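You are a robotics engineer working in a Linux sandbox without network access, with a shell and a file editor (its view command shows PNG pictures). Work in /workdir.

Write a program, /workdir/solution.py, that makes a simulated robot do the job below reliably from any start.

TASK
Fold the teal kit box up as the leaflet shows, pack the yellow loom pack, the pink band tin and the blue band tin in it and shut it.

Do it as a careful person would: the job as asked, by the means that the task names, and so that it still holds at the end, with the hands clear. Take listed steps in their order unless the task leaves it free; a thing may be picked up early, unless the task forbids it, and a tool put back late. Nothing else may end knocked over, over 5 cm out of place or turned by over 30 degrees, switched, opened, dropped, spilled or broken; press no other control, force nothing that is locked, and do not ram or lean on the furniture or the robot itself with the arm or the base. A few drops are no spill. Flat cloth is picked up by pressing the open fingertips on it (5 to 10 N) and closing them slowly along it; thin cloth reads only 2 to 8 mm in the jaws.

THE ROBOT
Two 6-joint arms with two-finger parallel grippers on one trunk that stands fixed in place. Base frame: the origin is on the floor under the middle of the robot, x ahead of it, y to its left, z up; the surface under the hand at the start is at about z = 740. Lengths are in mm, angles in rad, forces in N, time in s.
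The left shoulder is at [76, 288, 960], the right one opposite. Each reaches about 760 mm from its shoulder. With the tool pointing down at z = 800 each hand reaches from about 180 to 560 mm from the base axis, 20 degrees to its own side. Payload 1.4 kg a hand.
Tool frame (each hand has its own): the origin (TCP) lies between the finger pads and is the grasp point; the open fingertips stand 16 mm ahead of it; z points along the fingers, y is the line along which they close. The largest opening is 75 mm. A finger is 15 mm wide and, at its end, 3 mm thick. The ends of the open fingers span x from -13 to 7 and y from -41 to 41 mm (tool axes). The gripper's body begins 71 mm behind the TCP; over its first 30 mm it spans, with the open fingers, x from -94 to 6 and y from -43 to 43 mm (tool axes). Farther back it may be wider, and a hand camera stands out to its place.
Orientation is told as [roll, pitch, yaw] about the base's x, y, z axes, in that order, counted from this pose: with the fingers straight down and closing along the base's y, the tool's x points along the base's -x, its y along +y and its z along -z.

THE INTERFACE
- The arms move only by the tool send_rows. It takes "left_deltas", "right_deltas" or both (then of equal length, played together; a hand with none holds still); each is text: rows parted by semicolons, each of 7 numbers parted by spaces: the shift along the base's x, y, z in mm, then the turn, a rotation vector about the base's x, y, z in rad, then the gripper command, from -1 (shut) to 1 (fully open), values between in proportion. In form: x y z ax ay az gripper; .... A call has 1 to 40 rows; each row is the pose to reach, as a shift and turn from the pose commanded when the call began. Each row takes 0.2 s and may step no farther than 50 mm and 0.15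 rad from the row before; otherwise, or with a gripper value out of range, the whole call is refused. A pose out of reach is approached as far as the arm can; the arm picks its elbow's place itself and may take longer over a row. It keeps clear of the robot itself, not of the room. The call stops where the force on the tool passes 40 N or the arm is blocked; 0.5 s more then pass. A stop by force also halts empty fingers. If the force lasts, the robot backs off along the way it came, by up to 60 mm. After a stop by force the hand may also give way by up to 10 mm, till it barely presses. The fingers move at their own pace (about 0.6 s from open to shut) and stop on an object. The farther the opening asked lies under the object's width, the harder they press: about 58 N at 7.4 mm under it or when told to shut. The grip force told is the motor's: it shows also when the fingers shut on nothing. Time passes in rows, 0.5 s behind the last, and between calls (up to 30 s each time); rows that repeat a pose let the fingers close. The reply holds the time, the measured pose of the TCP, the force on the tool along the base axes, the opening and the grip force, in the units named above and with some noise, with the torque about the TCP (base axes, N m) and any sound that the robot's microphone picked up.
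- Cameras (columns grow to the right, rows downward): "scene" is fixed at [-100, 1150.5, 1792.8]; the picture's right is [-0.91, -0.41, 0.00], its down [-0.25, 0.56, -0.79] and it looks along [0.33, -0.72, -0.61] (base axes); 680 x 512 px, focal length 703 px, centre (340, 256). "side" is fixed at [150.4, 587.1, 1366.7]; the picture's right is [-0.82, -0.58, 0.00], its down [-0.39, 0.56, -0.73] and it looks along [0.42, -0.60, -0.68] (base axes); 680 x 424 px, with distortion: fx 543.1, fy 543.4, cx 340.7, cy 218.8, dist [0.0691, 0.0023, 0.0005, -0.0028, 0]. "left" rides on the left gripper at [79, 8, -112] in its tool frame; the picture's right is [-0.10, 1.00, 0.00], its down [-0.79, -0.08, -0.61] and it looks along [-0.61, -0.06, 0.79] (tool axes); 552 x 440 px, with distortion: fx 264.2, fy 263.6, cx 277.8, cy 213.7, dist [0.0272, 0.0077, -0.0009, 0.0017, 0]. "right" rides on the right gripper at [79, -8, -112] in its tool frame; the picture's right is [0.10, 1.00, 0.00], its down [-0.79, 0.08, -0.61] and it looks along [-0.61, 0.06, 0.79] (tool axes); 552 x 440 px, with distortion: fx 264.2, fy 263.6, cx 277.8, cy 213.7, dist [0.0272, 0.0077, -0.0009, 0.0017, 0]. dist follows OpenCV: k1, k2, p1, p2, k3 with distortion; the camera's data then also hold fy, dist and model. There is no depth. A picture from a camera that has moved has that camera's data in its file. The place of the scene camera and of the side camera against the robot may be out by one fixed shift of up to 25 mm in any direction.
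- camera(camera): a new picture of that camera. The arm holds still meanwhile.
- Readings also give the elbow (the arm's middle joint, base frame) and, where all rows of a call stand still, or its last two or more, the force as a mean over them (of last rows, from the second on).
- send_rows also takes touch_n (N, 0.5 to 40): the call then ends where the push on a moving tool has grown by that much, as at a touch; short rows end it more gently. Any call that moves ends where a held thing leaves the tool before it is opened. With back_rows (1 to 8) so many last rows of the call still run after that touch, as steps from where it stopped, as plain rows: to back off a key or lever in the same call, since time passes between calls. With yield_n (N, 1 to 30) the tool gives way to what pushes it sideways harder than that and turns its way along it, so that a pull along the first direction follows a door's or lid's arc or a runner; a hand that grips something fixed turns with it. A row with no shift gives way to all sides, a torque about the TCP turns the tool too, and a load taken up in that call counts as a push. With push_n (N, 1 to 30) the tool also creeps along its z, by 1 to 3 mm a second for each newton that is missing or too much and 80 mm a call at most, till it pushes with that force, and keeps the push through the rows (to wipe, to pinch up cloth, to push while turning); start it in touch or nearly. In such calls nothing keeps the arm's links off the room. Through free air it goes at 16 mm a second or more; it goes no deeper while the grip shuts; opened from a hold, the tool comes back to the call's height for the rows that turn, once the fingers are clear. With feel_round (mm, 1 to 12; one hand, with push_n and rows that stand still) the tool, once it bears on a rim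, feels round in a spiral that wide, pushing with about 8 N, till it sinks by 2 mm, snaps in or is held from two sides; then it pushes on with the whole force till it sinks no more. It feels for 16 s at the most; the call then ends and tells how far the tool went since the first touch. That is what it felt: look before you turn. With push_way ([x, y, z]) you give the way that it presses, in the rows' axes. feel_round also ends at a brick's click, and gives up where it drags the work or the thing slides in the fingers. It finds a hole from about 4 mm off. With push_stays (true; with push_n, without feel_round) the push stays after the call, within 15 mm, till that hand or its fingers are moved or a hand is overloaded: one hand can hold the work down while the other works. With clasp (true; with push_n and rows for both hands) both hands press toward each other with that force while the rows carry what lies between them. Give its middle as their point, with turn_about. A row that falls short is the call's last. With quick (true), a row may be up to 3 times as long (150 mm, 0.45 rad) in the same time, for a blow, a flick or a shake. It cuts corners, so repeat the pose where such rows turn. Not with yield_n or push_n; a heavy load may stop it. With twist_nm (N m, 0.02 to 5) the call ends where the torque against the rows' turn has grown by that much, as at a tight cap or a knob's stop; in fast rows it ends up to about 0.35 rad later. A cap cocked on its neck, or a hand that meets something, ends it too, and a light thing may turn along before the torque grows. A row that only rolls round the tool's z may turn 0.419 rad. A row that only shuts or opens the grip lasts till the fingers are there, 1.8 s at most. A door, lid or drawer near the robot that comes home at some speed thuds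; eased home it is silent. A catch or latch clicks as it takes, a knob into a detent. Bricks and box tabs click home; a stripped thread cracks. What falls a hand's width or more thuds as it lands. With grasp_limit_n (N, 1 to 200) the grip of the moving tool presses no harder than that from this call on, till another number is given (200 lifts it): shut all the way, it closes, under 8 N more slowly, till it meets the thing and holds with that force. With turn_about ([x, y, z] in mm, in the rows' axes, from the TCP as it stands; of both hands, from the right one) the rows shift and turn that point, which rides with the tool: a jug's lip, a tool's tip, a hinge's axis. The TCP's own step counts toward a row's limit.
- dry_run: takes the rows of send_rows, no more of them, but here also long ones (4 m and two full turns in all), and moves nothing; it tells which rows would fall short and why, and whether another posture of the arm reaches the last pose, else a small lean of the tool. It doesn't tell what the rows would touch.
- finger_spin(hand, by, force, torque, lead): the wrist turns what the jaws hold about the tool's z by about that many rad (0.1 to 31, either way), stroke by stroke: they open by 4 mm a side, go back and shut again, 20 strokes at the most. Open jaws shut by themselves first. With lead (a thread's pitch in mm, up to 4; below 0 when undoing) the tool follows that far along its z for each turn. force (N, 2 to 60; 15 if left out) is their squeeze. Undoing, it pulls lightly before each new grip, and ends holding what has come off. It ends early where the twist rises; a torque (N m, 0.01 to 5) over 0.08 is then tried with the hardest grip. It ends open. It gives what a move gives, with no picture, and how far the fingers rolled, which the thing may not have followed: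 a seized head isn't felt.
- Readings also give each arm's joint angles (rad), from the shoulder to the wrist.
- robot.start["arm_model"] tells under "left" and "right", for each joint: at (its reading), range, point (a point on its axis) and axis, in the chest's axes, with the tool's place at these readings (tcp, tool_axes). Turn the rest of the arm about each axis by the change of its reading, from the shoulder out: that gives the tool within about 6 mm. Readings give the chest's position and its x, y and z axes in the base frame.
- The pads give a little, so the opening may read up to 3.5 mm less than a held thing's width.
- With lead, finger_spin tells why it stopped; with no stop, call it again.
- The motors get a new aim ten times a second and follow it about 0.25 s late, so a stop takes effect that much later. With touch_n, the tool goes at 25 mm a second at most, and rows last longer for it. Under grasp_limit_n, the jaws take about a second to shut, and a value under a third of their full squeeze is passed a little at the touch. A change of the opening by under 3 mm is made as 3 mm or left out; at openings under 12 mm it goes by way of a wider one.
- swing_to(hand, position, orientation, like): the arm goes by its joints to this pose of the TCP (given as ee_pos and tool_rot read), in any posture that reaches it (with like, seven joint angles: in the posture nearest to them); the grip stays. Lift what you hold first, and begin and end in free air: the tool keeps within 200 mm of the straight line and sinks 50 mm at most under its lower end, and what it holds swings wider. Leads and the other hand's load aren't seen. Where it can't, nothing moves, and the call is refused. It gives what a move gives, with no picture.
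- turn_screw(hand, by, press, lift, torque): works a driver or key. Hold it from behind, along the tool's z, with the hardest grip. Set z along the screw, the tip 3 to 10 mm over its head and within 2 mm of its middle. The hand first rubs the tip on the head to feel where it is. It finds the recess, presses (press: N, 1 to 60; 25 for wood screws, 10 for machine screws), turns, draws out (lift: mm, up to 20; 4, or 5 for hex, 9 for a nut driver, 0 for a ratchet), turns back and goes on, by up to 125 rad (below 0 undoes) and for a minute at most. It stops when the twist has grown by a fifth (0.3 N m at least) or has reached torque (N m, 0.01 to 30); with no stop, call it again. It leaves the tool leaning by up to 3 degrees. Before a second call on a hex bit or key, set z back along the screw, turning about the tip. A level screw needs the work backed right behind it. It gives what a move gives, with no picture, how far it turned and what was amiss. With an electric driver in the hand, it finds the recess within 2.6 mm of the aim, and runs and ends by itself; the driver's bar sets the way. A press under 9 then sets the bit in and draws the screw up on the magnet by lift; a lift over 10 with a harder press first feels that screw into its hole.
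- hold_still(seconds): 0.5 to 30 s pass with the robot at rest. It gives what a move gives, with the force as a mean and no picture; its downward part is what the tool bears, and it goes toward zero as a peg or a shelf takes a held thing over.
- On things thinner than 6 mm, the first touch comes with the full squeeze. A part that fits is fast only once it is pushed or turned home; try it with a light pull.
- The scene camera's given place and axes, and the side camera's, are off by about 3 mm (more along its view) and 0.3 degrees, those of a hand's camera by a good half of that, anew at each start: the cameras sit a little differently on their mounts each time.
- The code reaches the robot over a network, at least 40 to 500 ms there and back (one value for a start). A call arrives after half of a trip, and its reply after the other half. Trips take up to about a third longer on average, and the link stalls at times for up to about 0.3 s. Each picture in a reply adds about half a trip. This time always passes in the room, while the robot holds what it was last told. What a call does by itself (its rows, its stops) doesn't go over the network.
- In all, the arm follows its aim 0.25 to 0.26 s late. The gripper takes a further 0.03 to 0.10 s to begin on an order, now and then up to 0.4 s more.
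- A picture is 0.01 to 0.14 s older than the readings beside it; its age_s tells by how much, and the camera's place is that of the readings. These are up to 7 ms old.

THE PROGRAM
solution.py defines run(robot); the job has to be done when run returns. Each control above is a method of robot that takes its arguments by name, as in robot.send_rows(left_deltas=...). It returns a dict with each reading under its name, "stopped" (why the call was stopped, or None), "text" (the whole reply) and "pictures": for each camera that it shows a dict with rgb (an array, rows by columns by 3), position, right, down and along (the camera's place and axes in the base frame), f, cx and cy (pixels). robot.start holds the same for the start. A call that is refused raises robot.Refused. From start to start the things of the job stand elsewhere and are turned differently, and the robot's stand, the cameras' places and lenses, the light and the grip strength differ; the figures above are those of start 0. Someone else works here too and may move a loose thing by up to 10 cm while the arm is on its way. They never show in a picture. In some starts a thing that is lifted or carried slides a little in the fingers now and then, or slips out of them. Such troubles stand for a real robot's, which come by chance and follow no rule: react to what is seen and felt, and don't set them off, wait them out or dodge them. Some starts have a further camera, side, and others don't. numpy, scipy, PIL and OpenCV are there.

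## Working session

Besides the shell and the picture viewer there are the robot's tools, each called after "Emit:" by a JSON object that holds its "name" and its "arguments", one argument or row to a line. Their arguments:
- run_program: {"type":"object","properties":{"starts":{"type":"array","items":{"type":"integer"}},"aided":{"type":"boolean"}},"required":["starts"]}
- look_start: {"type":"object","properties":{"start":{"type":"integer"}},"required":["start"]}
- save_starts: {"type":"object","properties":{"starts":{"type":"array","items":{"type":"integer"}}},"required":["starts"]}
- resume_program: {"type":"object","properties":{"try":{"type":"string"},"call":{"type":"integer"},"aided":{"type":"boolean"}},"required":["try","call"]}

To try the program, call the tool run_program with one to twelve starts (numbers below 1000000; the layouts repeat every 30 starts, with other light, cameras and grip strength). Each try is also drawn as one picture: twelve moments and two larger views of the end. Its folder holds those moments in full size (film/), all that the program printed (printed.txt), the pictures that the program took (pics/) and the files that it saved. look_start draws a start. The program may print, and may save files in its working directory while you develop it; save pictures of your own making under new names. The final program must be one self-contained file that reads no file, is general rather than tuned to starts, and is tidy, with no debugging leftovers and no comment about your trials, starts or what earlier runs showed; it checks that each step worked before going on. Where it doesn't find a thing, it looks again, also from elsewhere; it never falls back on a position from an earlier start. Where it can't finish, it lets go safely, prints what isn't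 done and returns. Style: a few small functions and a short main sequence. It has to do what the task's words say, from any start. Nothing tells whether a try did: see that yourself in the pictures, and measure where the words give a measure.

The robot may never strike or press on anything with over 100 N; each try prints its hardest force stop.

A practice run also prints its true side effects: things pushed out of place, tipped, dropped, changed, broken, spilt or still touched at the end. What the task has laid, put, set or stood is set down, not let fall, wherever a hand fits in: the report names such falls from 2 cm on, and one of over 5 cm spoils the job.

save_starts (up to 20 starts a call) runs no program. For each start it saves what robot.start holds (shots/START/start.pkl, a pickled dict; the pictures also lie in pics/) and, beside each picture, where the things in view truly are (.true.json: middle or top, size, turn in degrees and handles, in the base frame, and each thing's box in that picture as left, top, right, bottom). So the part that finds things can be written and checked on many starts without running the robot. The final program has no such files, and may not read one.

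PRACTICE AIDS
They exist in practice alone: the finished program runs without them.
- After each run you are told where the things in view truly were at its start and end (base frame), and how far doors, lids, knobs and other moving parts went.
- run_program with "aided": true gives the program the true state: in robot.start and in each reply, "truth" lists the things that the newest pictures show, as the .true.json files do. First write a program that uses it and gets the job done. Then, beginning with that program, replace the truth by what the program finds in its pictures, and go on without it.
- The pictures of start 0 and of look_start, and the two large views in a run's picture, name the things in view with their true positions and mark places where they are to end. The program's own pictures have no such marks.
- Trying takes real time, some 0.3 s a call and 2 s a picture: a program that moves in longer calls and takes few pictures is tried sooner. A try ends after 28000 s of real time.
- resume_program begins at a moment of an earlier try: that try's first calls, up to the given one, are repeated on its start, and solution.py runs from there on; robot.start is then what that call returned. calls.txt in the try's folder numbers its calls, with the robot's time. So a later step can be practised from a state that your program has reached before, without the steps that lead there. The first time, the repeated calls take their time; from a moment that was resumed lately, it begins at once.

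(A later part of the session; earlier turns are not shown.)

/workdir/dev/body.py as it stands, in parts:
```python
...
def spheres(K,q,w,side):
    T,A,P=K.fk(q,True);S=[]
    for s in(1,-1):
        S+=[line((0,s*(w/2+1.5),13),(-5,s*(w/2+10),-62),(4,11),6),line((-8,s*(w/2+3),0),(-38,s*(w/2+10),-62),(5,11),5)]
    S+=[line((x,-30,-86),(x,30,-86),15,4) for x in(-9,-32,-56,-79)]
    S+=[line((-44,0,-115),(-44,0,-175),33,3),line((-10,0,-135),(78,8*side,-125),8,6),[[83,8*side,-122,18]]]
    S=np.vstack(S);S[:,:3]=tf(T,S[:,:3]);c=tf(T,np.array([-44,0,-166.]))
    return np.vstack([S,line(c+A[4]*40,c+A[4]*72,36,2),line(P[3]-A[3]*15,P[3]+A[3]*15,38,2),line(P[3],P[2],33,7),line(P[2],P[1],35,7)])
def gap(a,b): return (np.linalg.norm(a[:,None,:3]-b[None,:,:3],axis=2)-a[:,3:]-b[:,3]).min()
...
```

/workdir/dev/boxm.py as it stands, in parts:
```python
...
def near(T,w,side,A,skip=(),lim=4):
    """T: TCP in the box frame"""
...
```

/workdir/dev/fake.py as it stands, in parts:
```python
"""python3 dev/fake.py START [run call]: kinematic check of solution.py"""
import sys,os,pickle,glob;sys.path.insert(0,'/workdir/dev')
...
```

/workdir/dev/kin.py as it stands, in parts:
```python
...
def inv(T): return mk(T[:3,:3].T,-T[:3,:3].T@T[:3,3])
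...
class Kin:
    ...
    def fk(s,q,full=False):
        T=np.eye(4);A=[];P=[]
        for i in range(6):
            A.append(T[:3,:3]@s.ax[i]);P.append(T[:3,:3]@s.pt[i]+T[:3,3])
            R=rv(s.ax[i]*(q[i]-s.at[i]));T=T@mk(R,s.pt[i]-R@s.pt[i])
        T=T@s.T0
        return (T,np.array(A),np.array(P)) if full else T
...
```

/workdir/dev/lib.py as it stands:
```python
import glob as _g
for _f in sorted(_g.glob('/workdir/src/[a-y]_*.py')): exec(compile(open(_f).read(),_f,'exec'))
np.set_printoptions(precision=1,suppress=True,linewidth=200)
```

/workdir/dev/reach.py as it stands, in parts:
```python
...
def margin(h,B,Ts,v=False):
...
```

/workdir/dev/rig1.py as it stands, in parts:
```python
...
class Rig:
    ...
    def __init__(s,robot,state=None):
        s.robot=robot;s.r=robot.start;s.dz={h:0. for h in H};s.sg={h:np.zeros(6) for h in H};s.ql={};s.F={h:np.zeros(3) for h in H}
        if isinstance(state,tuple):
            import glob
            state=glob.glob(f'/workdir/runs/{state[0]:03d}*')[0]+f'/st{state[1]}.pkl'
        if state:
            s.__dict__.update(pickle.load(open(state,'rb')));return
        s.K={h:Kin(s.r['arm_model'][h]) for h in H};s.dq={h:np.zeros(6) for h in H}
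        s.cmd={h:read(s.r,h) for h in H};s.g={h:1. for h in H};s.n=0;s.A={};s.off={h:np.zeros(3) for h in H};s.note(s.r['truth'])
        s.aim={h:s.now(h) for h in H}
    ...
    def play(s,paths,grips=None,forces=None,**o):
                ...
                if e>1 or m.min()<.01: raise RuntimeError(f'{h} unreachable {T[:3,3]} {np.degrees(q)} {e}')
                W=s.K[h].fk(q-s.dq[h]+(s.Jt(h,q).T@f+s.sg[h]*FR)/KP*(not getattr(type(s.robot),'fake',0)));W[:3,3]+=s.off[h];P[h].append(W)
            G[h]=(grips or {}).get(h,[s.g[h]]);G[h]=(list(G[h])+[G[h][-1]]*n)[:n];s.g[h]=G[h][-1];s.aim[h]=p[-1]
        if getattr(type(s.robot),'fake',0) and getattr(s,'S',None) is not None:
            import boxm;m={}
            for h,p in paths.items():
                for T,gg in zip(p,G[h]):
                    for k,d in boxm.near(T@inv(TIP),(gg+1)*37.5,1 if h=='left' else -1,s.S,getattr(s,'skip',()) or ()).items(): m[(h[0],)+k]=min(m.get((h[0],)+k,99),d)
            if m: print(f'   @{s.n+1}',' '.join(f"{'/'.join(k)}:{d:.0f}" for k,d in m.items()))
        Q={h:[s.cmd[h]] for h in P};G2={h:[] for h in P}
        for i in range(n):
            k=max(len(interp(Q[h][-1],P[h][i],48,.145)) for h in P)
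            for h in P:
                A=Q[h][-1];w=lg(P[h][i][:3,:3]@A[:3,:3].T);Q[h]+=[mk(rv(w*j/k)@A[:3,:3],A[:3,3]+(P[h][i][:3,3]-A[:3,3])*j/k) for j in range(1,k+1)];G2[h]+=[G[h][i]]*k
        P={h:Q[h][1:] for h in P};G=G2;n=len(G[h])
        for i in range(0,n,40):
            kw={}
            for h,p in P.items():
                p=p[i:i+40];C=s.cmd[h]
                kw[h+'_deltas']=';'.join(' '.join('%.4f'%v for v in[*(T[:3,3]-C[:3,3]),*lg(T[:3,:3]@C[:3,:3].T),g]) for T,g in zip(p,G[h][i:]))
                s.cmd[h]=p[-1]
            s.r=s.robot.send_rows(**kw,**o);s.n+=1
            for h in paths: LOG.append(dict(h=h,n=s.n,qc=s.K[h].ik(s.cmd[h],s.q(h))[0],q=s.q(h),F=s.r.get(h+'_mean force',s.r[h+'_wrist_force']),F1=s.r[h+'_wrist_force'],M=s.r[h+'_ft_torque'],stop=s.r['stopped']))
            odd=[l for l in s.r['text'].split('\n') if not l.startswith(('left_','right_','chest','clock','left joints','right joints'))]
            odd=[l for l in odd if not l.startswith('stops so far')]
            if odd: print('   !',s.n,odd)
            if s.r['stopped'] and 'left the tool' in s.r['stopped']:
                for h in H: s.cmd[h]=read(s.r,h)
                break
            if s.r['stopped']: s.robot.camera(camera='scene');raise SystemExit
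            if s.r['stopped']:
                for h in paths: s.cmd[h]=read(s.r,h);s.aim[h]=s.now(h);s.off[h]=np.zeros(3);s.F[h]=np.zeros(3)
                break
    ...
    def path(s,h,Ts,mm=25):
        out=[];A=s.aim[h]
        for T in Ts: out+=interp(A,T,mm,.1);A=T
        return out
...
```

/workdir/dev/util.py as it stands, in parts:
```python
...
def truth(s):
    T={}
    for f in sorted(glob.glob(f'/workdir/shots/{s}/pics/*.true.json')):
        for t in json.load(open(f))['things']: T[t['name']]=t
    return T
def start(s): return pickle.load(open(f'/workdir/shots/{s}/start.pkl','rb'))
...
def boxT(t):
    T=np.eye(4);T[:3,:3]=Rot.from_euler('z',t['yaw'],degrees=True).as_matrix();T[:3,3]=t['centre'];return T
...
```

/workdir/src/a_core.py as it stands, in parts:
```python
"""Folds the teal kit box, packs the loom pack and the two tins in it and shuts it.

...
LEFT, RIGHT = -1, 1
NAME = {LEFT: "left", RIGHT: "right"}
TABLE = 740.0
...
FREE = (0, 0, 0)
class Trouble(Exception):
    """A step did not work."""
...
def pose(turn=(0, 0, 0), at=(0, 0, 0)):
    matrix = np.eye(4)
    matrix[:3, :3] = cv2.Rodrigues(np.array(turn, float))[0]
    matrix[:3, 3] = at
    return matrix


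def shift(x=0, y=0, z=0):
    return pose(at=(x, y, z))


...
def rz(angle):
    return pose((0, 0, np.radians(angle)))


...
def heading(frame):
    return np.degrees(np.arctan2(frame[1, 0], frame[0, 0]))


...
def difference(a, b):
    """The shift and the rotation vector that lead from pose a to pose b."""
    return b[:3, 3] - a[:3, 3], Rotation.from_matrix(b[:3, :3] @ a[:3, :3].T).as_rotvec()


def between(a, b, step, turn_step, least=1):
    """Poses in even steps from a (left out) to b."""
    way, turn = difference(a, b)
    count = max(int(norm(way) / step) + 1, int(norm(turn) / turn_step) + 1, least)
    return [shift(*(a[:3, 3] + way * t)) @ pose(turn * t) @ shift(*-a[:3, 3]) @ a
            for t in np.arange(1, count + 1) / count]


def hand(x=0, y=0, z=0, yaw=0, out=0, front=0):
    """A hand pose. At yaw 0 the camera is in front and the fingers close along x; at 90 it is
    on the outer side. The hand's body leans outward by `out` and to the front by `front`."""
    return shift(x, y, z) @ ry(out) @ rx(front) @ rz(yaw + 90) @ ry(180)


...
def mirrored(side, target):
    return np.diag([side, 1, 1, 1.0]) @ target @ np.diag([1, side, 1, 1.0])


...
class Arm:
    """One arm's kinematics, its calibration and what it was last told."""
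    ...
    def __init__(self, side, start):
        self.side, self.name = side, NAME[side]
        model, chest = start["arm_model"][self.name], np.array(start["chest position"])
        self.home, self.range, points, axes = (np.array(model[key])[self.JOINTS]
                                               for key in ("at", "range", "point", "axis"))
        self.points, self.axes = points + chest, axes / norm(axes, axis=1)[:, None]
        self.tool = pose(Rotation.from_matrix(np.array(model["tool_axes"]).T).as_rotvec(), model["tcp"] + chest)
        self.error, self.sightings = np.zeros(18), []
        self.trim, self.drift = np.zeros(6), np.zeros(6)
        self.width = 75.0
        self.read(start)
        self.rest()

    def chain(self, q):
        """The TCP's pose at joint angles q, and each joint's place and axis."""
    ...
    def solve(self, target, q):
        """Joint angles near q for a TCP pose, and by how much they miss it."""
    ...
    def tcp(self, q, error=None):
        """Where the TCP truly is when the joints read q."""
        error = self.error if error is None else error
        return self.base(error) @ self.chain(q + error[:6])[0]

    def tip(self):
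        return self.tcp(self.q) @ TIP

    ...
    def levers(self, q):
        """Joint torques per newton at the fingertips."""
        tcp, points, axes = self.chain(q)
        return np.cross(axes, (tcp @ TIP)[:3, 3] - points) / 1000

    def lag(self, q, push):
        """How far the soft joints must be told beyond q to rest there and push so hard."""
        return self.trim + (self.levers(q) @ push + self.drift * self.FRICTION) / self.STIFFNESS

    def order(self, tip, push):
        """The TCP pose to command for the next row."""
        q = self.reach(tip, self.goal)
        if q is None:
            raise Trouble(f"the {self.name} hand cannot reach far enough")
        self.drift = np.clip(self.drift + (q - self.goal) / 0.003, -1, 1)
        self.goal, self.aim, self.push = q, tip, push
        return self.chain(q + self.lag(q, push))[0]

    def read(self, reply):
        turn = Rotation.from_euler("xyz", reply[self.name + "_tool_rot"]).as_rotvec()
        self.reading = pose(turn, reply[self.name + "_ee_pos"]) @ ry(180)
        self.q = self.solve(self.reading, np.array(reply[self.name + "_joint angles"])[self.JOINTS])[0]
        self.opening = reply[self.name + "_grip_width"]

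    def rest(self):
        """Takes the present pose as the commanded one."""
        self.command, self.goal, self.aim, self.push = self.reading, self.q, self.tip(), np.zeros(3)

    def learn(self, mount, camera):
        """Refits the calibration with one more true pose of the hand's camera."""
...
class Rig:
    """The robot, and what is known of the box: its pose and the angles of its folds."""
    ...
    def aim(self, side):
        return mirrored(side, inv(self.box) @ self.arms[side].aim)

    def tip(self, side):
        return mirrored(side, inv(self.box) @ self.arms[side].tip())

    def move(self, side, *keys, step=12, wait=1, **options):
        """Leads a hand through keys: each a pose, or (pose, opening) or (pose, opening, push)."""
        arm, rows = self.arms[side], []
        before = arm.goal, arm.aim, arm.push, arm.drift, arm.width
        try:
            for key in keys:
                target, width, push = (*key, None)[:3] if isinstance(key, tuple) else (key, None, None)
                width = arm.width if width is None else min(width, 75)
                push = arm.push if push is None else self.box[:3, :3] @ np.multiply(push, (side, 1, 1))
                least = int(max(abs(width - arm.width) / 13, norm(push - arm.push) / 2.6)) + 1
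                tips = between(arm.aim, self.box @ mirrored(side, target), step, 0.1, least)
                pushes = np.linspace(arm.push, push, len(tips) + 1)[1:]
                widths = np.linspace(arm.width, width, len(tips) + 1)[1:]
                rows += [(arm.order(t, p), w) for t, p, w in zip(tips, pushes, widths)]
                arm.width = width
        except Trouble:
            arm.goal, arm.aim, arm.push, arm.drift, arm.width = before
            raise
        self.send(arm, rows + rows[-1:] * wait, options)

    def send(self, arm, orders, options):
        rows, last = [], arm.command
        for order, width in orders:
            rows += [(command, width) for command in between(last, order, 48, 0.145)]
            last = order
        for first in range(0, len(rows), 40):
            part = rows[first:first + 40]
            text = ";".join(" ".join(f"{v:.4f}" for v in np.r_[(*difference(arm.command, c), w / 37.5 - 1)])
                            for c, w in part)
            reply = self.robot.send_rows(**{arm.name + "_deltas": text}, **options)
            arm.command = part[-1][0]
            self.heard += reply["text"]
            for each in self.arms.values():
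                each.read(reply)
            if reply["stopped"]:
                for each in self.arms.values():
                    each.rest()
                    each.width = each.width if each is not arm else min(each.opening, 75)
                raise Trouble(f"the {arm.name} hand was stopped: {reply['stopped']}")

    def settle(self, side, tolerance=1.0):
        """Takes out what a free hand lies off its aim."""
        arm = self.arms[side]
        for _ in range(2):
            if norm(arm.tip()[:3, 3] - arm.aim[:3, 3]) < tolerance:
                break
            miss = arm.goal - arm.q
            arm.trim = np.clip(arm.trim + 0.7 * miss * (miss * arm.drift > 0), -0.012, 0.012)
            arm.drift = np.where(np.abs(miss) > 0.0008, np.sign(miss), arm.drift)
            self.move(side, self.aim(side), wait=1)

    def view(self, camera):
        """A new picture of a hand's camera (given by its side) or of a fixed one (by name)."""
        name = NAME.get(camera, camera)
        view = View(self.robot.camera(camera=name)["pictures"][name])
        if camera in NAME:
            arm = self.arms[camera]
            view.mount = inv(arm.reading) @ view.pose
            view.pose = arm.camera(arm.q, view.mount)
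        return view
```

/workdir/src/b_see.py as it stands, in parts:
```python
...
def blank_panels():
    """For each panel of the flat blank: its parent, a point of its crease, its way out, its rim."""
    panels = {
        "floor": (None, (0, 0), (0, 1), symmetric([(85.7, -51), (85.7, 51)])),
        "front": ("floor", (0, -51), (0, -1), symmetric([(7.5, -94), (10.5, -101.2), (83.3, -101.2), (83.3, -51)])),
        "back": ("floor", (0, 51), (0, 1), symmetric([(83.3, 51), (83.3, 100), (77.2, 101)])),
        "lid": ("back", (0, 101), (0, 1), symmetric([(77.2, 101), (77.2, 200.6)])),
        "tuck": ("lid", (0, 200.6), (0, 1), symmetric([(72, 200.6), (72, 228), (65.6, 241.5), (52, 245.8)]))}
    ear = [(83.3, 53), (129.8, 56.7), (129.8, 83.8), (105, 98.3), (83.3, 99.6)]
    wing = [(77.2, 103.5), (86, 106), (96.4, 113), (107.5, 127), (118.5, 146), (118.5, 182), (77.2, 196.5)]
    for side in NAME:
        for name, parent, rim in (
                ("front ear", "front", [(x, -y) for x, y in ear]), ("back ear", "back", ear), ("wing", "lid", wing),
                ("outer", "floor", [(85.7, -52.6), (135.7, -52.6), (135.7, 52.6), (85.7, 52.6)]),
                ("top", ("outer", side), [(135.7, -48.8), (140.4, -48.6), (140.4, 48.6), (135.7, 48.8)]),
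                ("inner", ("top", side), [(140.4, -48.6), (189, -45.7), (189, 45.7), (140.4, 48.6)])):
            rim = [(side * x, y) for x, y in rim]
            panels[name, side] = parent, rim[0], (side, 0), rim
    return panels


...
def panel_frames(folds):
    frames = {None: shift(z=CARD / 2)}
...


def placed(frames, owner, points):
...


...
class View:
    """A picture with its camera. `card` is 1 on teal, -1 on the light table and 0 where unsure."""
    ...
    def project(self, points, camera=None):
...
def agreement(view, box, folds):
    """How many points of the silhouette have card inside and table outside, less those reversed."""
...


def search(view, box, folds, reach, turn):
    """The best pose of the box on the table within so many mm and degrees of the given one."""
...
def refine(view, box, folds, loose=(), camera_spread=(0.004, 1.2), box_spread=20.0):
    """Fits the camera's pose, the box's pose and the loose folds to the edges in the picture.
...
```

```bash
cd /workdir; python3 - <<'EOF'
p='src/a_core.py';s=open(p).read()
a=s.index('    def move(self, side, *keys');b=s.index('    def settle(')
s=s[:a]+'''    def move(self, side, *keys, step=12, wait=1, **options):
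        """Leads a hand through keys: each a pose, or (pose, opening) or (pose, opening, push)."""
        self.together({side: keys}, step, wait, **options)

    def together(self, keys, step=12, wait=1, **options):
        """The same for one or both hands; they arrive at their keys at the same time."""
        arms = [self.arms[side] for side in keys]
        before = [dict(vars(arm)) for arm in arms]
        try:
            rows = [row for goals in zip(*keys.values()) for row in self.leg(arms, goals, step)]
        except Trouble:
            for arm, state in zip(arms, before):
                vars(arm).update(state)
            raise
        rows += rows[-1:] * wait
        for first in range(0, len(rows), 40):
            self.send(arms, rows[first:first + 40], options)

    def leg(self, arms, keys, step):
        """The rows up to each arm's next key: for each arm a TCP command and an opening."""
        goals, count = [], 1
        for arm, key in zip(arms, keys):
            target, width, push = (*key, None)[:3] if isinstance(key, tuple) else (key, None, None)
            target = self.box @ mirrored(arm.side, target)
            width = arm.width if width is None else min(width, 75)
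            push = arm.push if push is None else self.box[:3, :3] @ np.multiply(push, (arm.side, 1, 1))
            count = max(count, steps(arm.aim, target, step, 0.1),
                        int(max(abs(width - arm.width) / 13, norm(push - arm.push) / 2.6)) + 1)
            goals.append((target, width, push))
        for left in range(count, 0, -1):
            last = [arm.planned for arm in arms]
            for arm, (target, width, push) in zip(arms, goals):
                arm.width += (width - arm.width) / left
                arm.plan(blend(arm.aim, target, 1 / left), arm.push + (push - arm.push) / left)
            parts = max(steps(old, arm.planned, 48, 0.145) for old, arm in zip(last, arms))
            for part in range(1, parts + 1):
                yield [(blend(old, arm.planned, part / parts), arm.width) for old, arm in zip(last, arms)]

    def send(self, arms, rows, options):
        deltas = {}
        for arm, own in zip(arms, zip(*rows)):
            numbers = [np.r_[(*difference(arm.command, command), width / 37.5 - 1)] for command, width in own]
            deltas[arm.name + "_deltas"] = ";".join(" ".join(f"{v:.4f}" for v in row) for row in numbers)
            arm.command = own[-1][0]
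        reply = self.robot.send_rows(**deltas, **options)
        self.heard += reply["text"]
        for arm in self.arms.values():
            arm.read(reply)
        if reply["stopped"]:
            for arm in self.arms.values():
                arm.rest()
            raise Trouble(f"the move was stopped: {reply['stopped']}")

'''+s[b:]
a=s.index('def between(');b=s.index('def hand(')
s=s[:a]+'''def blend(a, b, share):
    way, turn = difference(a, b)
    return shift(*(a[:3, 3] + way * share)) @ pose(turn * share) @ shift(*-a[:3, 3]) @ a


def steps(a, b, longest, widest):
    way, turn = difference(a, b)
    return int(max(norm(way) / longest, norm(turn) / widest)) + 1


'''+s[b:]
s=s.replace('''    def order(self, tip, push):
        """The TCP pose to command for the next row."""''','''    def plan(self, tip, push):
        """Works out the TCP pose to command for the next row."""''').replace("        return self.chain(q + self.lag(q, push))[0]","        self.planned = self.chain(q + self.lag(q, push))[0]")
s=s.replace("        self.command, self.goal, self.aim, self.push = self.reading, self.q, self.tip(), np.zeros(3)","        self.command = self.planned = self.reading\n        self.goal, self.aim, self.push = self.q, self.tip(), np.zeros(3)")
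open(p,'w').write(s)
EOF
cat > src/c_survey.py <<'EOF'


# ---------------------------------------------------------------- finding the blank

def spot(x, y, turn=0):
    """A box frame at a place on the table, turned by so much from facing the robot."""
    return shift(x, y, TABLE) @ rz(turn - 90)


def seen_from(rig, side, frame):
    """Turns hand poses in another box frame into poses in the present one."""
    flip = np.diag([side, 1, 1, 1.0])
    return flip @ inv(rig.box) @ frame @ flip


def stand_aside(rig, *sides):
    keys = {}
    for side in sides:
        frame = spot(330, np.clip(rig.box[1, 3], 0, 200))
        keys[side] = [(seen_from(rig, side, frame) @ hand(260, -20, 170, 30, 5, 15), None, FREE)]
    rig.together(keys, step=40, wait=0)


def find_blank(rig):
    """The blank's rough pose, from the pictures at the start or else from new ones."""
    views = [View(picture) for picture in rig.robot.start["pictures"].values()]
    rig.box = spot(360, 130)
    for again in (False, True):
        if again:
            stand_aside(rig, LEFT, RIGHT)
            views = [rig.view(name) for name in rig.robot.start["pictures"]]
        found = [(search(view, rig.box, {}, 240, 60), view) for view in views]
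        box, view = max(found, key=lambda each: agreement(each[1], each[0], {}))
        if agreement(view, box, {}) > 220:
            rig.box = box
            return
    raise Trouble("the flat box was not found")


def calibrate(rig, side):
    """Looks at the blank from several postures to learn where the hand truly is."""
    arm = rig.arms[side]
    frame = spot(np.clip(rig.box[0, 3] + 40, 365, 400), np.clip(rig.box[1, 3], 40, 160))
    for x, y, z, *turns in ((30, -30, 120, 0, 0, 15), (90, -20, 85, -10, 40, 5), (30, 0, 70, 10, 0, 28),
                            (60, -20, 110, 45, -10, 15), (110, 10, 80, 50, 25, 22), (130, 30, 110, 90, 10, 10),
                            (100, 0, 70, 90, 38, 10), (70, 20, 70, 70, 15, -8)):
        rig.move(side, (seen_from(rig, side, frame) @ hand(x, y, z, *turns), 30), step=35, wait=2)
        view = rig.view(side)
        view.pose = rig.box @ inv(search(view, rig.box, {}, 40 if arm.sightings else 90, 10)) @ view.pose
        camera, _, _, agreeing = refine(view, rig.box, {}, camera_spread=(0.05, 15), box_spread=0.01)
        if agreeing > 110:
            arm.learn(view.mount, camera)
    stand_aside(rig, side)
    if len(arm.sightings) < 5:
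        raise Trouble(f"the {arm.name} hand's camera does not show the box well enough")


def survey(rig):
    find_blank(rig)
    stand_aside(rig, LEFT, RIGHT)
    for side in NAME:
        calibrate(rig, side)
EOF
cat > dev/h.py <<'EOF'
"""development harness: logging, saved states, kinematic fake"""
import pickle,glob,os,sys,atexit
import lib
from lib import *
import boxm,body,util,kin
SH={'front':'fw','back':'bw','lid':'l','tuck':'tf'}
for s,c in((-1,'l'),(1,'r')): SH.update({(n,s):c+k for n,k in(('front ear','fe'),('back ear','be'),('wing','lw'),('outer','ow'),('top','wt'),('inner','iw'))})
LONG={v:k for k,v in SH.items()}
class Proxy:
    def __init__(s,robot): s.r=robot;s.start=robot.start;s.Refused=robot.Refused;s.n=0;s.truth={};s.A={};s.note(robot.start)
    def note(s,r):
        s.A={}
        for t in r.get('truth') or []:
            s.truth[t['name']]=t
            if 'now' in t: s.A[''.join(w[0] for w in t['name'][13:].split())]=t['now']
    def __getattr__(s,k):
        def f(**a):
            r=getattr(s.r,k)(**a);s.n+=1;s.last=r
            if k=='camera': s.note(r)
            else:
                odd=[l for l in r['text'].split('\n') if l.strip() and not l.startswith(('left_','right_','chest','clock','left joints','right joints','stops so far'))]
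                if odd: print('   !',s.n,' / '.join(odd)[:220])
            return r
        return f
def save(g):
    if not FAKE: pickle.dump(({k:v for k,v in vars(g).items() if k!='robot'},g.robot.n,g.robot.truth),open(f'st{g.robot.n}.pkl','wb'))
FAKE=bool(os.environ.get('FAKE'))
class Dev(Rig):
    def together(g,*a,**k):
        save(g);Rig.together(g,*a,**k);save(g)
    def view(g,c):
        save(g);v=Rig.view(g,c);save(g)
        if not FAKE and c in NAME: pickle.dump((v.pose,g.box,g.folds,g.robot.last.get('truth'),g.robot.last['pictures']),open(f'v{g.robot.n}.pkl','wb'))
        return v
def load(state):
    return pickle.load(open(glob.glob(f'/workdir/runs/{state[0]:03d}*'+(f'start{state[2]}' if len(state)>2 else ''))[0]+f'/st{state[1]}.pkl','rb'))
def begin(robot,state=None):
    p=Proxy(robot)
    if state: g=Dev.__new__(Dev);d,p.n,p.truth=load(state);vars(g).update(d);g.robot=p
    else: g=Dev(p)
    if FAKE: robot.attach(g,state)
    return g
def felt(g,s):
    a=g.arms[s];e=(a.solve(a.command,a.q)[0]-a.q-a.trim)*a.STIFFNESS-a.drift*a.FRICTION;SG=np.array([.4,.6,.7,.06,.06,.05])
    return g.box[:3,:3].T@np.linalg.lstsq(a.levers(a.q)/SG[:,None],e/SG,rcond=None)[0]*(s,1,1)
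def say(g,s,msg=''):
    if not FAKE: print(f'[{g.robot.n}]',msg,NAME[s][0],'aim',g.aim(s)[:3,3],'at',g.tip(s)[:3,3],'F',felt(g,s),'w',g.arms[s].opening)
def true_box(g):
    B=util.boxT(g.robot.truth['teal kit box']);B[2,3]-=1;return B
def anchor(g): g.world=g.box@inv(true_box(g))
def report(g,only=None):
    if FAKE: return
    T=inv(g.box)@getattr(g,'world',np.eye(4))@true_box(g)
    print(f'[{g.robot.n}] box',T[:3,3].round(),round(heading(T)),'tilt',g.robot.truth['teal kit box']['tilt'],' '.join(f'{k}={v:.0f}' for k,v in sorted(g.robot.A.items()) if abs(v)>2.5 and (only is None or k in only.split())))
def see(g,*cs,only=None):
    A={}
    for c in cs or ('side',): g.view(c);A.update(g.robot.A)
    g.robot.A=A;report(g,only)
class Fake:
    class Refused(Exception): pass
    def __init__(s,n):
        s.start=util.start(n);s.n=n;s.t=0;s.start['truth']=list(util.truth(n).values());s.g=None
        s.mount={k:inv(kin.read(s.start,k))@View(s.start['pictures'][k]).pose for k in NAME.values()}
        s.K={k:kin.Kin(s.start['arm_model'][k]) for k in NAME.values()};s.worst={}
    def attach(s,g,state):
        s.g=g;s.T={a.name:a.command for a in g.arms.values()};s.q={a.name:a.q for a in g.arms.values()};s.w={a.name:a.width for a in g.arms.values()}
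        lib.Arm.lag=lambda *a:0;lib.Arm.learn=lambda a,*b:a.sightings.append(0)
        for a in g.arms.values(): s.T[a.name]=a.command=a.planned=a.chain(a.goal)[0];s.q[a.name]=a.goal
    def out(s):
        o=dict(stopped=None,text='clock click')
        for h in NAME.values():
            j=np.zeros(7);j[kin.JI]=s.q[h]
            o.update({h+'_ee_pos':s.T[h][:3,3],h+'_tool_rot':Rotation.from_matrix(s.T[h][:3,:3]@kin.R0).as_euler('xyz'),h+'_joint angles':j,h+'_grip_width':max(s.w[h],getattr(s,'pinch',1.2))})
        return o
    def send_rows(s,**k):
        g=s.g;R={h:np.array([r.split() for r in k[h+'_deltas'].split(';')],float) for h in NAME.values() if h+'_deltas' in k};C=dict(s.T);m=[999]*4;hit={}
        for i in range(len(next(iter(R.values())))):
            s.t+=.2
            for h in R:
                r=R[h][i];T=pose(r[3:6])@C[h];T[:3,3]=C[h][:3,3]+r[:3];a=g.arms[LEFT if h=='left' else RIGHT]
                assert steps(T,s.T[h],50,.15)==1 and abs(r[6])<=1
                s.T[h]=T;s.q[h]=a.solve(T,s.q[h])[0];s.w[h]=(r[6]+1)*37.5;m[3]=min(m[3],np.degrees(s.K[h].margin(s.q[h]).min()))
                if os.environ.get('HIT'):
                    for kk,d in boxm.near(inv(g.box)@a.tcp(s.q[h]),s.w[h],-a.side,{SH[n]:v for n,v in g.folds.items()},('floor',)).items():
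                        if kk[1][0]!='f' or os.environ['HIT']=='2': hit[(h[0],)+kk]=min(hit.get((h[0],)+kk,99),d)
            S=[body.spheres(s.K[a.name],s.q[a.name]+a.error[:6],s.w[a.name],-a.side) for a in g.arms.values()]
            m[:3]=np.minimum(m[:3],[body.gap(*S),min(map(body.beam,S)),min((a[22:,2]-a[22:,3]).min() for a in S)-740])
        s.t+=.7;f=sys._getframe()
        while f and not(f.f_code.co_filename.endswith('.py') and ('/src/' in f.f_code.co_filename and 'a_core' not in f.f_code.co_filename or 'solution' in f.f_code.co_filename)): f=f.f_back
        where=f'{f.f_code.co_name}:{f.f_lineno}'
        bad=' '.join(f'{n}{v:.0f}' for n,v,l in zip(('arms','beam','table','joint'),m,(25,18,8,4)) if v<l)+''.join(f" {'/'.join(k)}:{d:.0f}" for k,d in hit.items())
        if bad: s.worst[where+'lr'[list(R)[0]=='right']]=bad
        return s.out()
    def camera(s,camera):
        g=s.g;p=dict(s.start['pictures'][camera]);v=View(p)
        if camera in s.T:
            a=g.arms[LEFT if camera=='left' else RIGHT];T=s.T[camera]@s.mount[camera];p.update(position=T[:3,3],right=T[:3,0],down=T[:3,1],along=T[:3,2]);v.pose=a.camera(s.q[camera],s.mount[camera])
        im=np.full(p['rgb'].shape,200,np.uint8);at=v.project(placed(g.box@panel_frames(g.folds),OWNER,SAMPLES[:,0]))
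        for i in range(len(PANELS)): cv2.fillPoly(im,[np.int32(at[OWNER==i]*8)],(30,110,115),shift=3)
        p['rgb']=cv2.GaussianBlur(im,(0,0),.7);return dict(pictures={camera:p},text='')
    def hold_still(s,seconds): return s.out()
EOF
cat > dev/fk.py <<'EOF'
"""python3 dev/fk.py 0,1,2 : kinematic check of solution.py"""
import os,sys,runpy,traceback;os.environ['FAKE']='1';sys.path.insert(0,'/workdir/dev')
from h import *
os.makedirs('/tmp/fk',exist_ok=True);os.chdir('/tmp/fk')
for n in (range(30) if sys.argv[1]=='all' else eval('['+sys.argv[1]+']')):
    r=Fake(n)
    try: runpy.run_path(sys.argv[2] if len(sys.argv)>2 else '/workdir/solution.py')['run'](r);e='ok'
    except Trouble as x: e='FAIL '+str(x)+' '+' '.join(f'{t.name}:{t.lineno}' for t in traceback.extract_tb(x.__traceback__) if ('/src/' in t.filename and 'a_core' not in t.filename) or 'solution' in t.filename)
    print(n,e,round(r.t),'s',*[f'| {k} {v}' for k,v in r.worst.items()],flush=True)
EOF
cat > solution.py <<'EOF'
import sys;sys.path.insert(0,'/workdir/dev')
from h import *
def run(robot):
    g=begin(robot);survey(g);anchor(g)
EOF
time python3 dev/fk.py 2,3,5,21,14,19,20,25
```

```text
2 ok 49 s
3 ok 49 s
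5 FAIL the right hand cannot reach far enough run:4 survey:62 calibrate:47 26 s
21 FAIL the right hand cannot reach far enough run:4 survey:62 calibrate:47 34 s
14 FAIL the right hand cannot reach far enough run:4 survey:62 calibrate:47 29 s | calibrate:47r joint3
19 ok 49 s
20 ok 49 s
25 FAIL the right hand cannot reach far enough run:4 survey:62 calibrate:47 27 s
real	0m37.357s
user	0m36.159s
sys	0m0.289s
```

```bash
cd /workdir; ls; ls src dev; wc -l src/* dev/*.py; cat src/a_core.py
```

```text
dev
pics
runs
shots
solution.py
src
start0
dev:
__pycache__
avg.npy
body.py
boxm.py
cal.py
cal_fit.pkl
calfit.py
calmod.py
calobs.pkl
fake.py
fk.py
flat.py
h.py
half.npy
kin.py
lib.py
outline.py
reach.py
refine.py
rig0.py
rig1.py
show.py
steps.py
steps_old.py
util.py

src:
a_core.py
b_see.py
c_survey.py
   306 src/a_core.py
   182 src/b_see.py
    62 src/c_survey.py
    33 dev/body.py
    47 dev/boxm.py
    28 dev/cal.py
    21 dev/calfit.py
    26 dev/calmod.py
    41 dev/fake.py
     9 dev/fk.py
    49 dev/flat.py
   101 dev/h.py
    38 dev/kin.py
     3 dev/lib.py
    49 dev/outline.py
    23 dev/reach.py
    37 dev/refine.py
    30 dev/rig0.py
   129 dev/rig1.py
    18 dev/show.py
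   215 dev/steps.py
   393 dev/steps_old.py
    32 dev/util.py
  1872 total
"""Folds the teal kit box, packs the loom pack and the two tins in it and shuts it.

Lengths are in mm and angles in degrees, except for joint angles and rotation vectors (rad).
The box frame lies under the middle of the box's floor: x to the right, y toward the lid, z up.
Hand poses are those of the point between the fingertips, written for the right hand in the box
frame; for the left hand they are mirrored.
"""
import itertools

import cv2
import numpy as np
from numpy.linalg import inv, norm
from scipy.ndimage import map_coordinates
from scipy.optimize import least_squares
from scipy.spatial.transform import Rotation

LEFT, RIGHT = -1, 1
NAME = {LEFT: "left", RIGHT: "right"}
TABLE = 740.0
CARD = 1.5
FREE = (0, 0, 0)


class Trouble(Exception):
    """A step did not work."""


# ---------------------------------------------------------------- poses

def pose(turn=(0, 0, 0), at=(0, 0, 0)):
    matrix = np.eye(4)
    matrix[:3, :3] = cv2.Rodrigues(np.array(turn, float))[0]
    matrix[:3, 3] = at
    return matrix


def shift(x=0, y=0, z=0):
    return pose(at=(x, y, z))


def rx(angle):
    return pose((np.radians(angle), 0, 0))


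def ry(angle):
    return pose((0, np.radians(angle), 0))


def rz(angle):
    return pose((0, 0, np.radians(angle)))


def sin(angle):
    return np.sin(np.radians(angle))


def cos(angle):
    return np.cos(np.radians(angle))


def heading(frame):
    return np.degrees(np.arctan2(frame[1, 0], frame[0, 0]))


def apply(frame, points):
    return np.asarray(points) @ frame[:3, :3].T + frame[:3, 3]


def difference(a, b):
    """The shift and the rotation vector that lead from pose a to pose b."""
    return b[:3, 3] - a[:3, 3], Rotation.from_matrix(b[:3, :3] @ a[:3, :3].T).as_rotvec()


def blend(a, b, share):
    way, turn = difference(a, b)
    return shift(*(a[:3, 3] + way * share)) @ pose(turn * share) @ shift(*-a[:3, 3]) @ a


def steps(a, b, longest, widest):
    way, turn = difference(a, b)
    return int(max(norm(way) / longest, norm(turn) / widest)) + 1


def hand(x=0, y=0, z=0, yaw=0, out=0, front=0):
    """A hand pose. At yaw 0 the camera is in front and the fingers close along x; at 90 it is
    on the outer side. The hand's body leans outward by `out` and to the front by `front`."""
    return shift(x, y, z) @ ry(out) @ rx(front) @ rz(yaw + 90) @ ry(180)


def back(target, distance):
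    """The same pose, drawn back along the fingers."""
    return target @ shift(0, 0, -distance)


def mirrored(side, target):
    return np.diag([side, 1, 1, 1.0]) @ target @ np.diag([1, side, 1, 1.0])


TIP = shift(0, 0, 16)


# ---------------------------------------------------------------- the arms

class Arm:
    """One arm's kinematics, its calibration and what it was last told."""

    JOINTS = [0, 1, 3, 4, 5, 6]
    STIFFNESS = np.array([80, 80, 80, 10, 10, 10.0])
    FRICTION = np.array([0.18, 0.42, 0.35, 0.055, 0.048, 0.042])
    # How far joint zeros, the arm's base and its camera's mount may lie from their stated places.
    SPREAD = np.r_[np.radians([1.5, 1, 1, 4, 3, 3, 0.6, 0.9, 3]), 30, 30, 6, np.radians([0.2] * 3), [1.3] * 3]

    def __init__(self, side, start):
        self.side, self.name = side, NAME[side]
        model, chest = start["arm_model"][self.name], np.array(start["chest position"])
        self.home, self.range, points, axes = (np.array(model[key])[self.JOINTS]
                                               for key in ("at", "range", "point", "axis"))
        self.points, self.axes = points + chest, axes / norm(axes, axis=1)[:, None]
        self.tool = pose(Rotation.from_matrix(np.array(model["tool_axes"]).T).as_rotvec(), model["tcp"] + chest)
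        self.error, self.sightings = np.zeros(18), []
        self.trim, self.drift = np.zeros(6), np.zeros(6)
        self.width = 75.0
        self.read(start)
        self.rest()

    def chain(self, q):
        """The TCP's pose at joint angles q, and each joint's place and axis."""
        frame, points, axes = np.eye(4), [], []
        for point, axis, angle in zip(self.points, self.axes, q - self.home):
            points.append(apply(frame, point))
            axes.append(frame[:3, :3] @ axis)
            joint = pose(axis * angle)
            joint[:3, 3] = point - joint[:3, :3] @ point
            frame = frame @ joint
        return frame @ self.tool, np.array(points), np.array(axes)

    def solve(self, target, q):
        """Joint angles near q for a TCP pose, and by how much they miss it."""
        for _ in range(40):
            tcp, points, axes = self.chain(q)
            way, turn = difference(tcp, target)
            miss = np.r_[way, 200 * turn]
            if norm(miss) < 0.03:
                break
            jacobian = np.hstack([np.cross(axes, tcp[:3, 3] - points), 200 * axes]).T
            change = np.linalg.solve(jacobian.T @ jacobian + 25 * np.eye(6), jacobian.T @ miss)
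            q = q + change * min(1, 0.4 / np.abs(change).max())
        return q, norm(miss)

    def base(self, error=None):
        error = self.error if error is None else error
        return shift(350, 0, TABLE) @ pose(error[6:9], error[9:12]) @ shift(-350, 0, -TABLE)

    def tcp(self, q, error=None):
        """Where the TCP truly is when the joints read q."""
        error = self.error if error is None else error
        return self.base(error) @ self.chain(q + error[:6])[0]

    def tip(self):
        return self.tcp(self.q) @ TIP

    def reach(self, tip, q, margin=0.01):
        """Joint readings near q that bring the fingertips to a pose, or None."""
        q, miss = self.solve(inv(self.base()) @ tip @ inv(TIP), q + self.error[:6])
        q = q - self.error[:6]
        inside = np.all(q > self.range[:, 0] + margin) and np.all(q < self.range[:, 1] - margin)
        return q if miss < 1 and inside else None

    def levers(self, q):
        """Joint torques per newton at the fingertips."""
        tcp, points, axes = self.chain(q)
        return np.cross(axes, (tcp @ TIP)[:3, 3] - points) / 1000

    def lag(self, q, push):
        """How far the soft joints must be told beyond q to rest there and push so hard."""
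        return self.trim + (self.levers(q) @ push + self.drift * self.FRICTION) / self.STIFFNESS

    def plan(self, tip, push):
        """Works out the TCP pose to command for the next row."""
        q = self.reach(tip, self.goal)
        if q is None:
            raise Trouble(f"the {self.name} hand cannot reach far enough")
        self.drift = np.clip(self.drift + (q - self.goal) / 0.003, -1, 1)
        self.goal, self.aim, self.push = q, tip, push
        self.planned = self.chain(q + self.lag(q, push))[0]

    def read(self, reply):
        turn = Rotation.from_euler("xyz", reply[self.name + "_tool_rot"]).as_rotvec()
        self.reading = pose(turn, reply[self.name + "_ee_pos"]) @ ry(180)
        self.q = self.solve(self.reading, np.array(reply[self.name + "_joint angles"])[self.JOINTS])[0]
        self.opening = reply[self.name + "_grip_width"]

    def rest(self):
        """Takes the present pose as the commanded one."""
        self.command = self.planned = self.reading
        self.goal, self.aim, self.push = self.q, self.tip(), np.zeros(3)

    def learn(self, mount, camera):
        """Refits the calibration with one more true pose of the hand's camera."""
        self.sightings.append((self.q, mount, camera))

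        def misfit(scaled):
            error, parts = scaled * self.SPREAD, [scaled]
            for q, mount, camera in self.sightings:
                to_tip = inv(mount) @ TIP
                way, turn = difference(self.camera(q, mount, error) @ to_tip, camera @ to_tip)
                parts += [way, 220 * turn]
            return np.concatenate(parts)

        fit = least_squares(misfit, self.error / self.SPREAD, loss="soft_l1", f_scale=2, max_nfev=8)
        self.error = fit.x * self.SPREAD
        self.aim = self.tcp(self.goal) @ TIP

    def camera(self, q, mount, error=None):
        error = self.error if error is None else error
        return self.tcp(q, error) @ mount @ pose(error[12:15], error[15:])


class Rig:
    """The robot, and what is known of the box: its pose and the angles of its folds."""

    def __init__(self, robot):
        self.robot = robot
        self.arms = {side: Arm(side, robot.start) for side in NAME}
        self.box, self.folds = np.eye(4), {}
        self.heard = ""

    def aim(self, side):
        return mirrored(side, inv(self.box) @ self.arms[side].aim)

    def tip(self, side):
        return mirrored(side, inv(self.box) @ self.arms[side].tip())

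    def move(self, side, *keys, step=12, wait=1, **options):
        """Leads a hand through keys: each a pose, or (pose, opening) or (pose, opening, push)."""
        self.together({side: keys}, step, wait, **options)

    def together(self, keys, step=12, wait=1, **options):
        """The same for one or both hands; they arrive at their keys at the same time."""
        arms = [self.arms[side] for side in keys]
        before = [dict(vars(arm)) for arm in arms]
        try:
            rows = [row for goals in zip(*keys.values()) for row in self.leg(arms, goals, step)]
        except Trouble:
            for arm, state in zip(arms, before):
                vars(arm).update(state)
            raise
        rows += rows[-1:] * wait
        for first in range(0, len(rows), 40):
            self.send(arms, rows[first:first + 40], options)

    def leg(self, arms, keys, step):
        """The rows up to each arm's next key: for each arm a TCP command and an opening."""
        goals, count = [], 1
        for arm, key in zip(arms, keys):
            target, width, push = (*key, None)[:3] if isinstance(key, tuple) else (key, None, None)
            target = self.box @ mirrored(arm.side, target)
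            width = arm.width if width is None else min(width, 75)
            push = arm.push if push is None else self.box[:3, :3] @ np.multiply(push, (arm.side, 1, 1))
            count = max(count, steps(arm.aim, target, step, 0.1),
                        int(max(abs(width - arm.width) / 13, norm(push - arm.push) / 2.6)) + 1)
            goals.append((target, width, push))
        for left in range(count, 0, -1):
            last = [arm.planned for arm in arms]
            for arm, (target, width, push) in zip(arms, goals):
                arm.width += (width - arm.width) / left
                arm.plan(blend(arm.aim, target, 1 / left), arm.push + (push - arm.push) / left)
            parts = max(steps(old, arm.planned, 48, 0.145) for old, arm in zip(last, arms))
            for part in range(1, parts + 1):
                yield [(blend(old, arm.planned, part / parts), arm.width) for old, arm in zip(last, arms)]

    def send(self, arms, rows, options):
        deltas = {}
        for arm, own in zip(arms, zip(*rows)):
            numbers = [np.r_[(*difference(arm.command, command), width / 37.5 - 1)] for command, width in own]
            deltas[arm.name + "_deltas"] = ";".join(" ".join(f"{v:.4f}" for v in row) for row in numbers)
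            arm.command = own[-1][0]
        reply = self.robot.send_rows(**deltas, **options)
        self.heard += reply["text"]
        for arm in self.arms.values():
            arm.read(reply)
        if reply["stopped"]:
            for arm in self.arms.values():
                arm.rest()
            raise Trouble(f"the move was stopped: {reply['stopped']}")

    def settle(self, side, tolerance=1.0):
        """Takes out what a free hand lies off its aim."""
        arm = self.arms[side]
        for _ in range(2):
            if norm(arm.tip()[:3, 3] - arm.aim[:3, 3]) < tolerance:
                break
            miss = arm.goal - arm.q
            arm.trim = np.clip(arm.trim + 0.7 * miss * (miss * arm.drift > 0), -0.012, 0.012)
            arm.drift = np.where(np.abs(miss) > 0.0008, np.sign(miss), arm.drift)
            self.move(side, self.aim(side), wait=1)

    def view(self, camera):
        """A new picture of a hand's camera (given by its side) or of a fixed one (by name)."""
        name = NAME.get(camera, camera)
        view = View(self.robot.camera(camera=name)["pictures"][name])
        if camera in NAME:
            arm = self.arms[camera]
            view.mount = inv(arm.reading) @ view.pose
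            view.pose = arm.camera(arm.q, view.mount)
        return view
```

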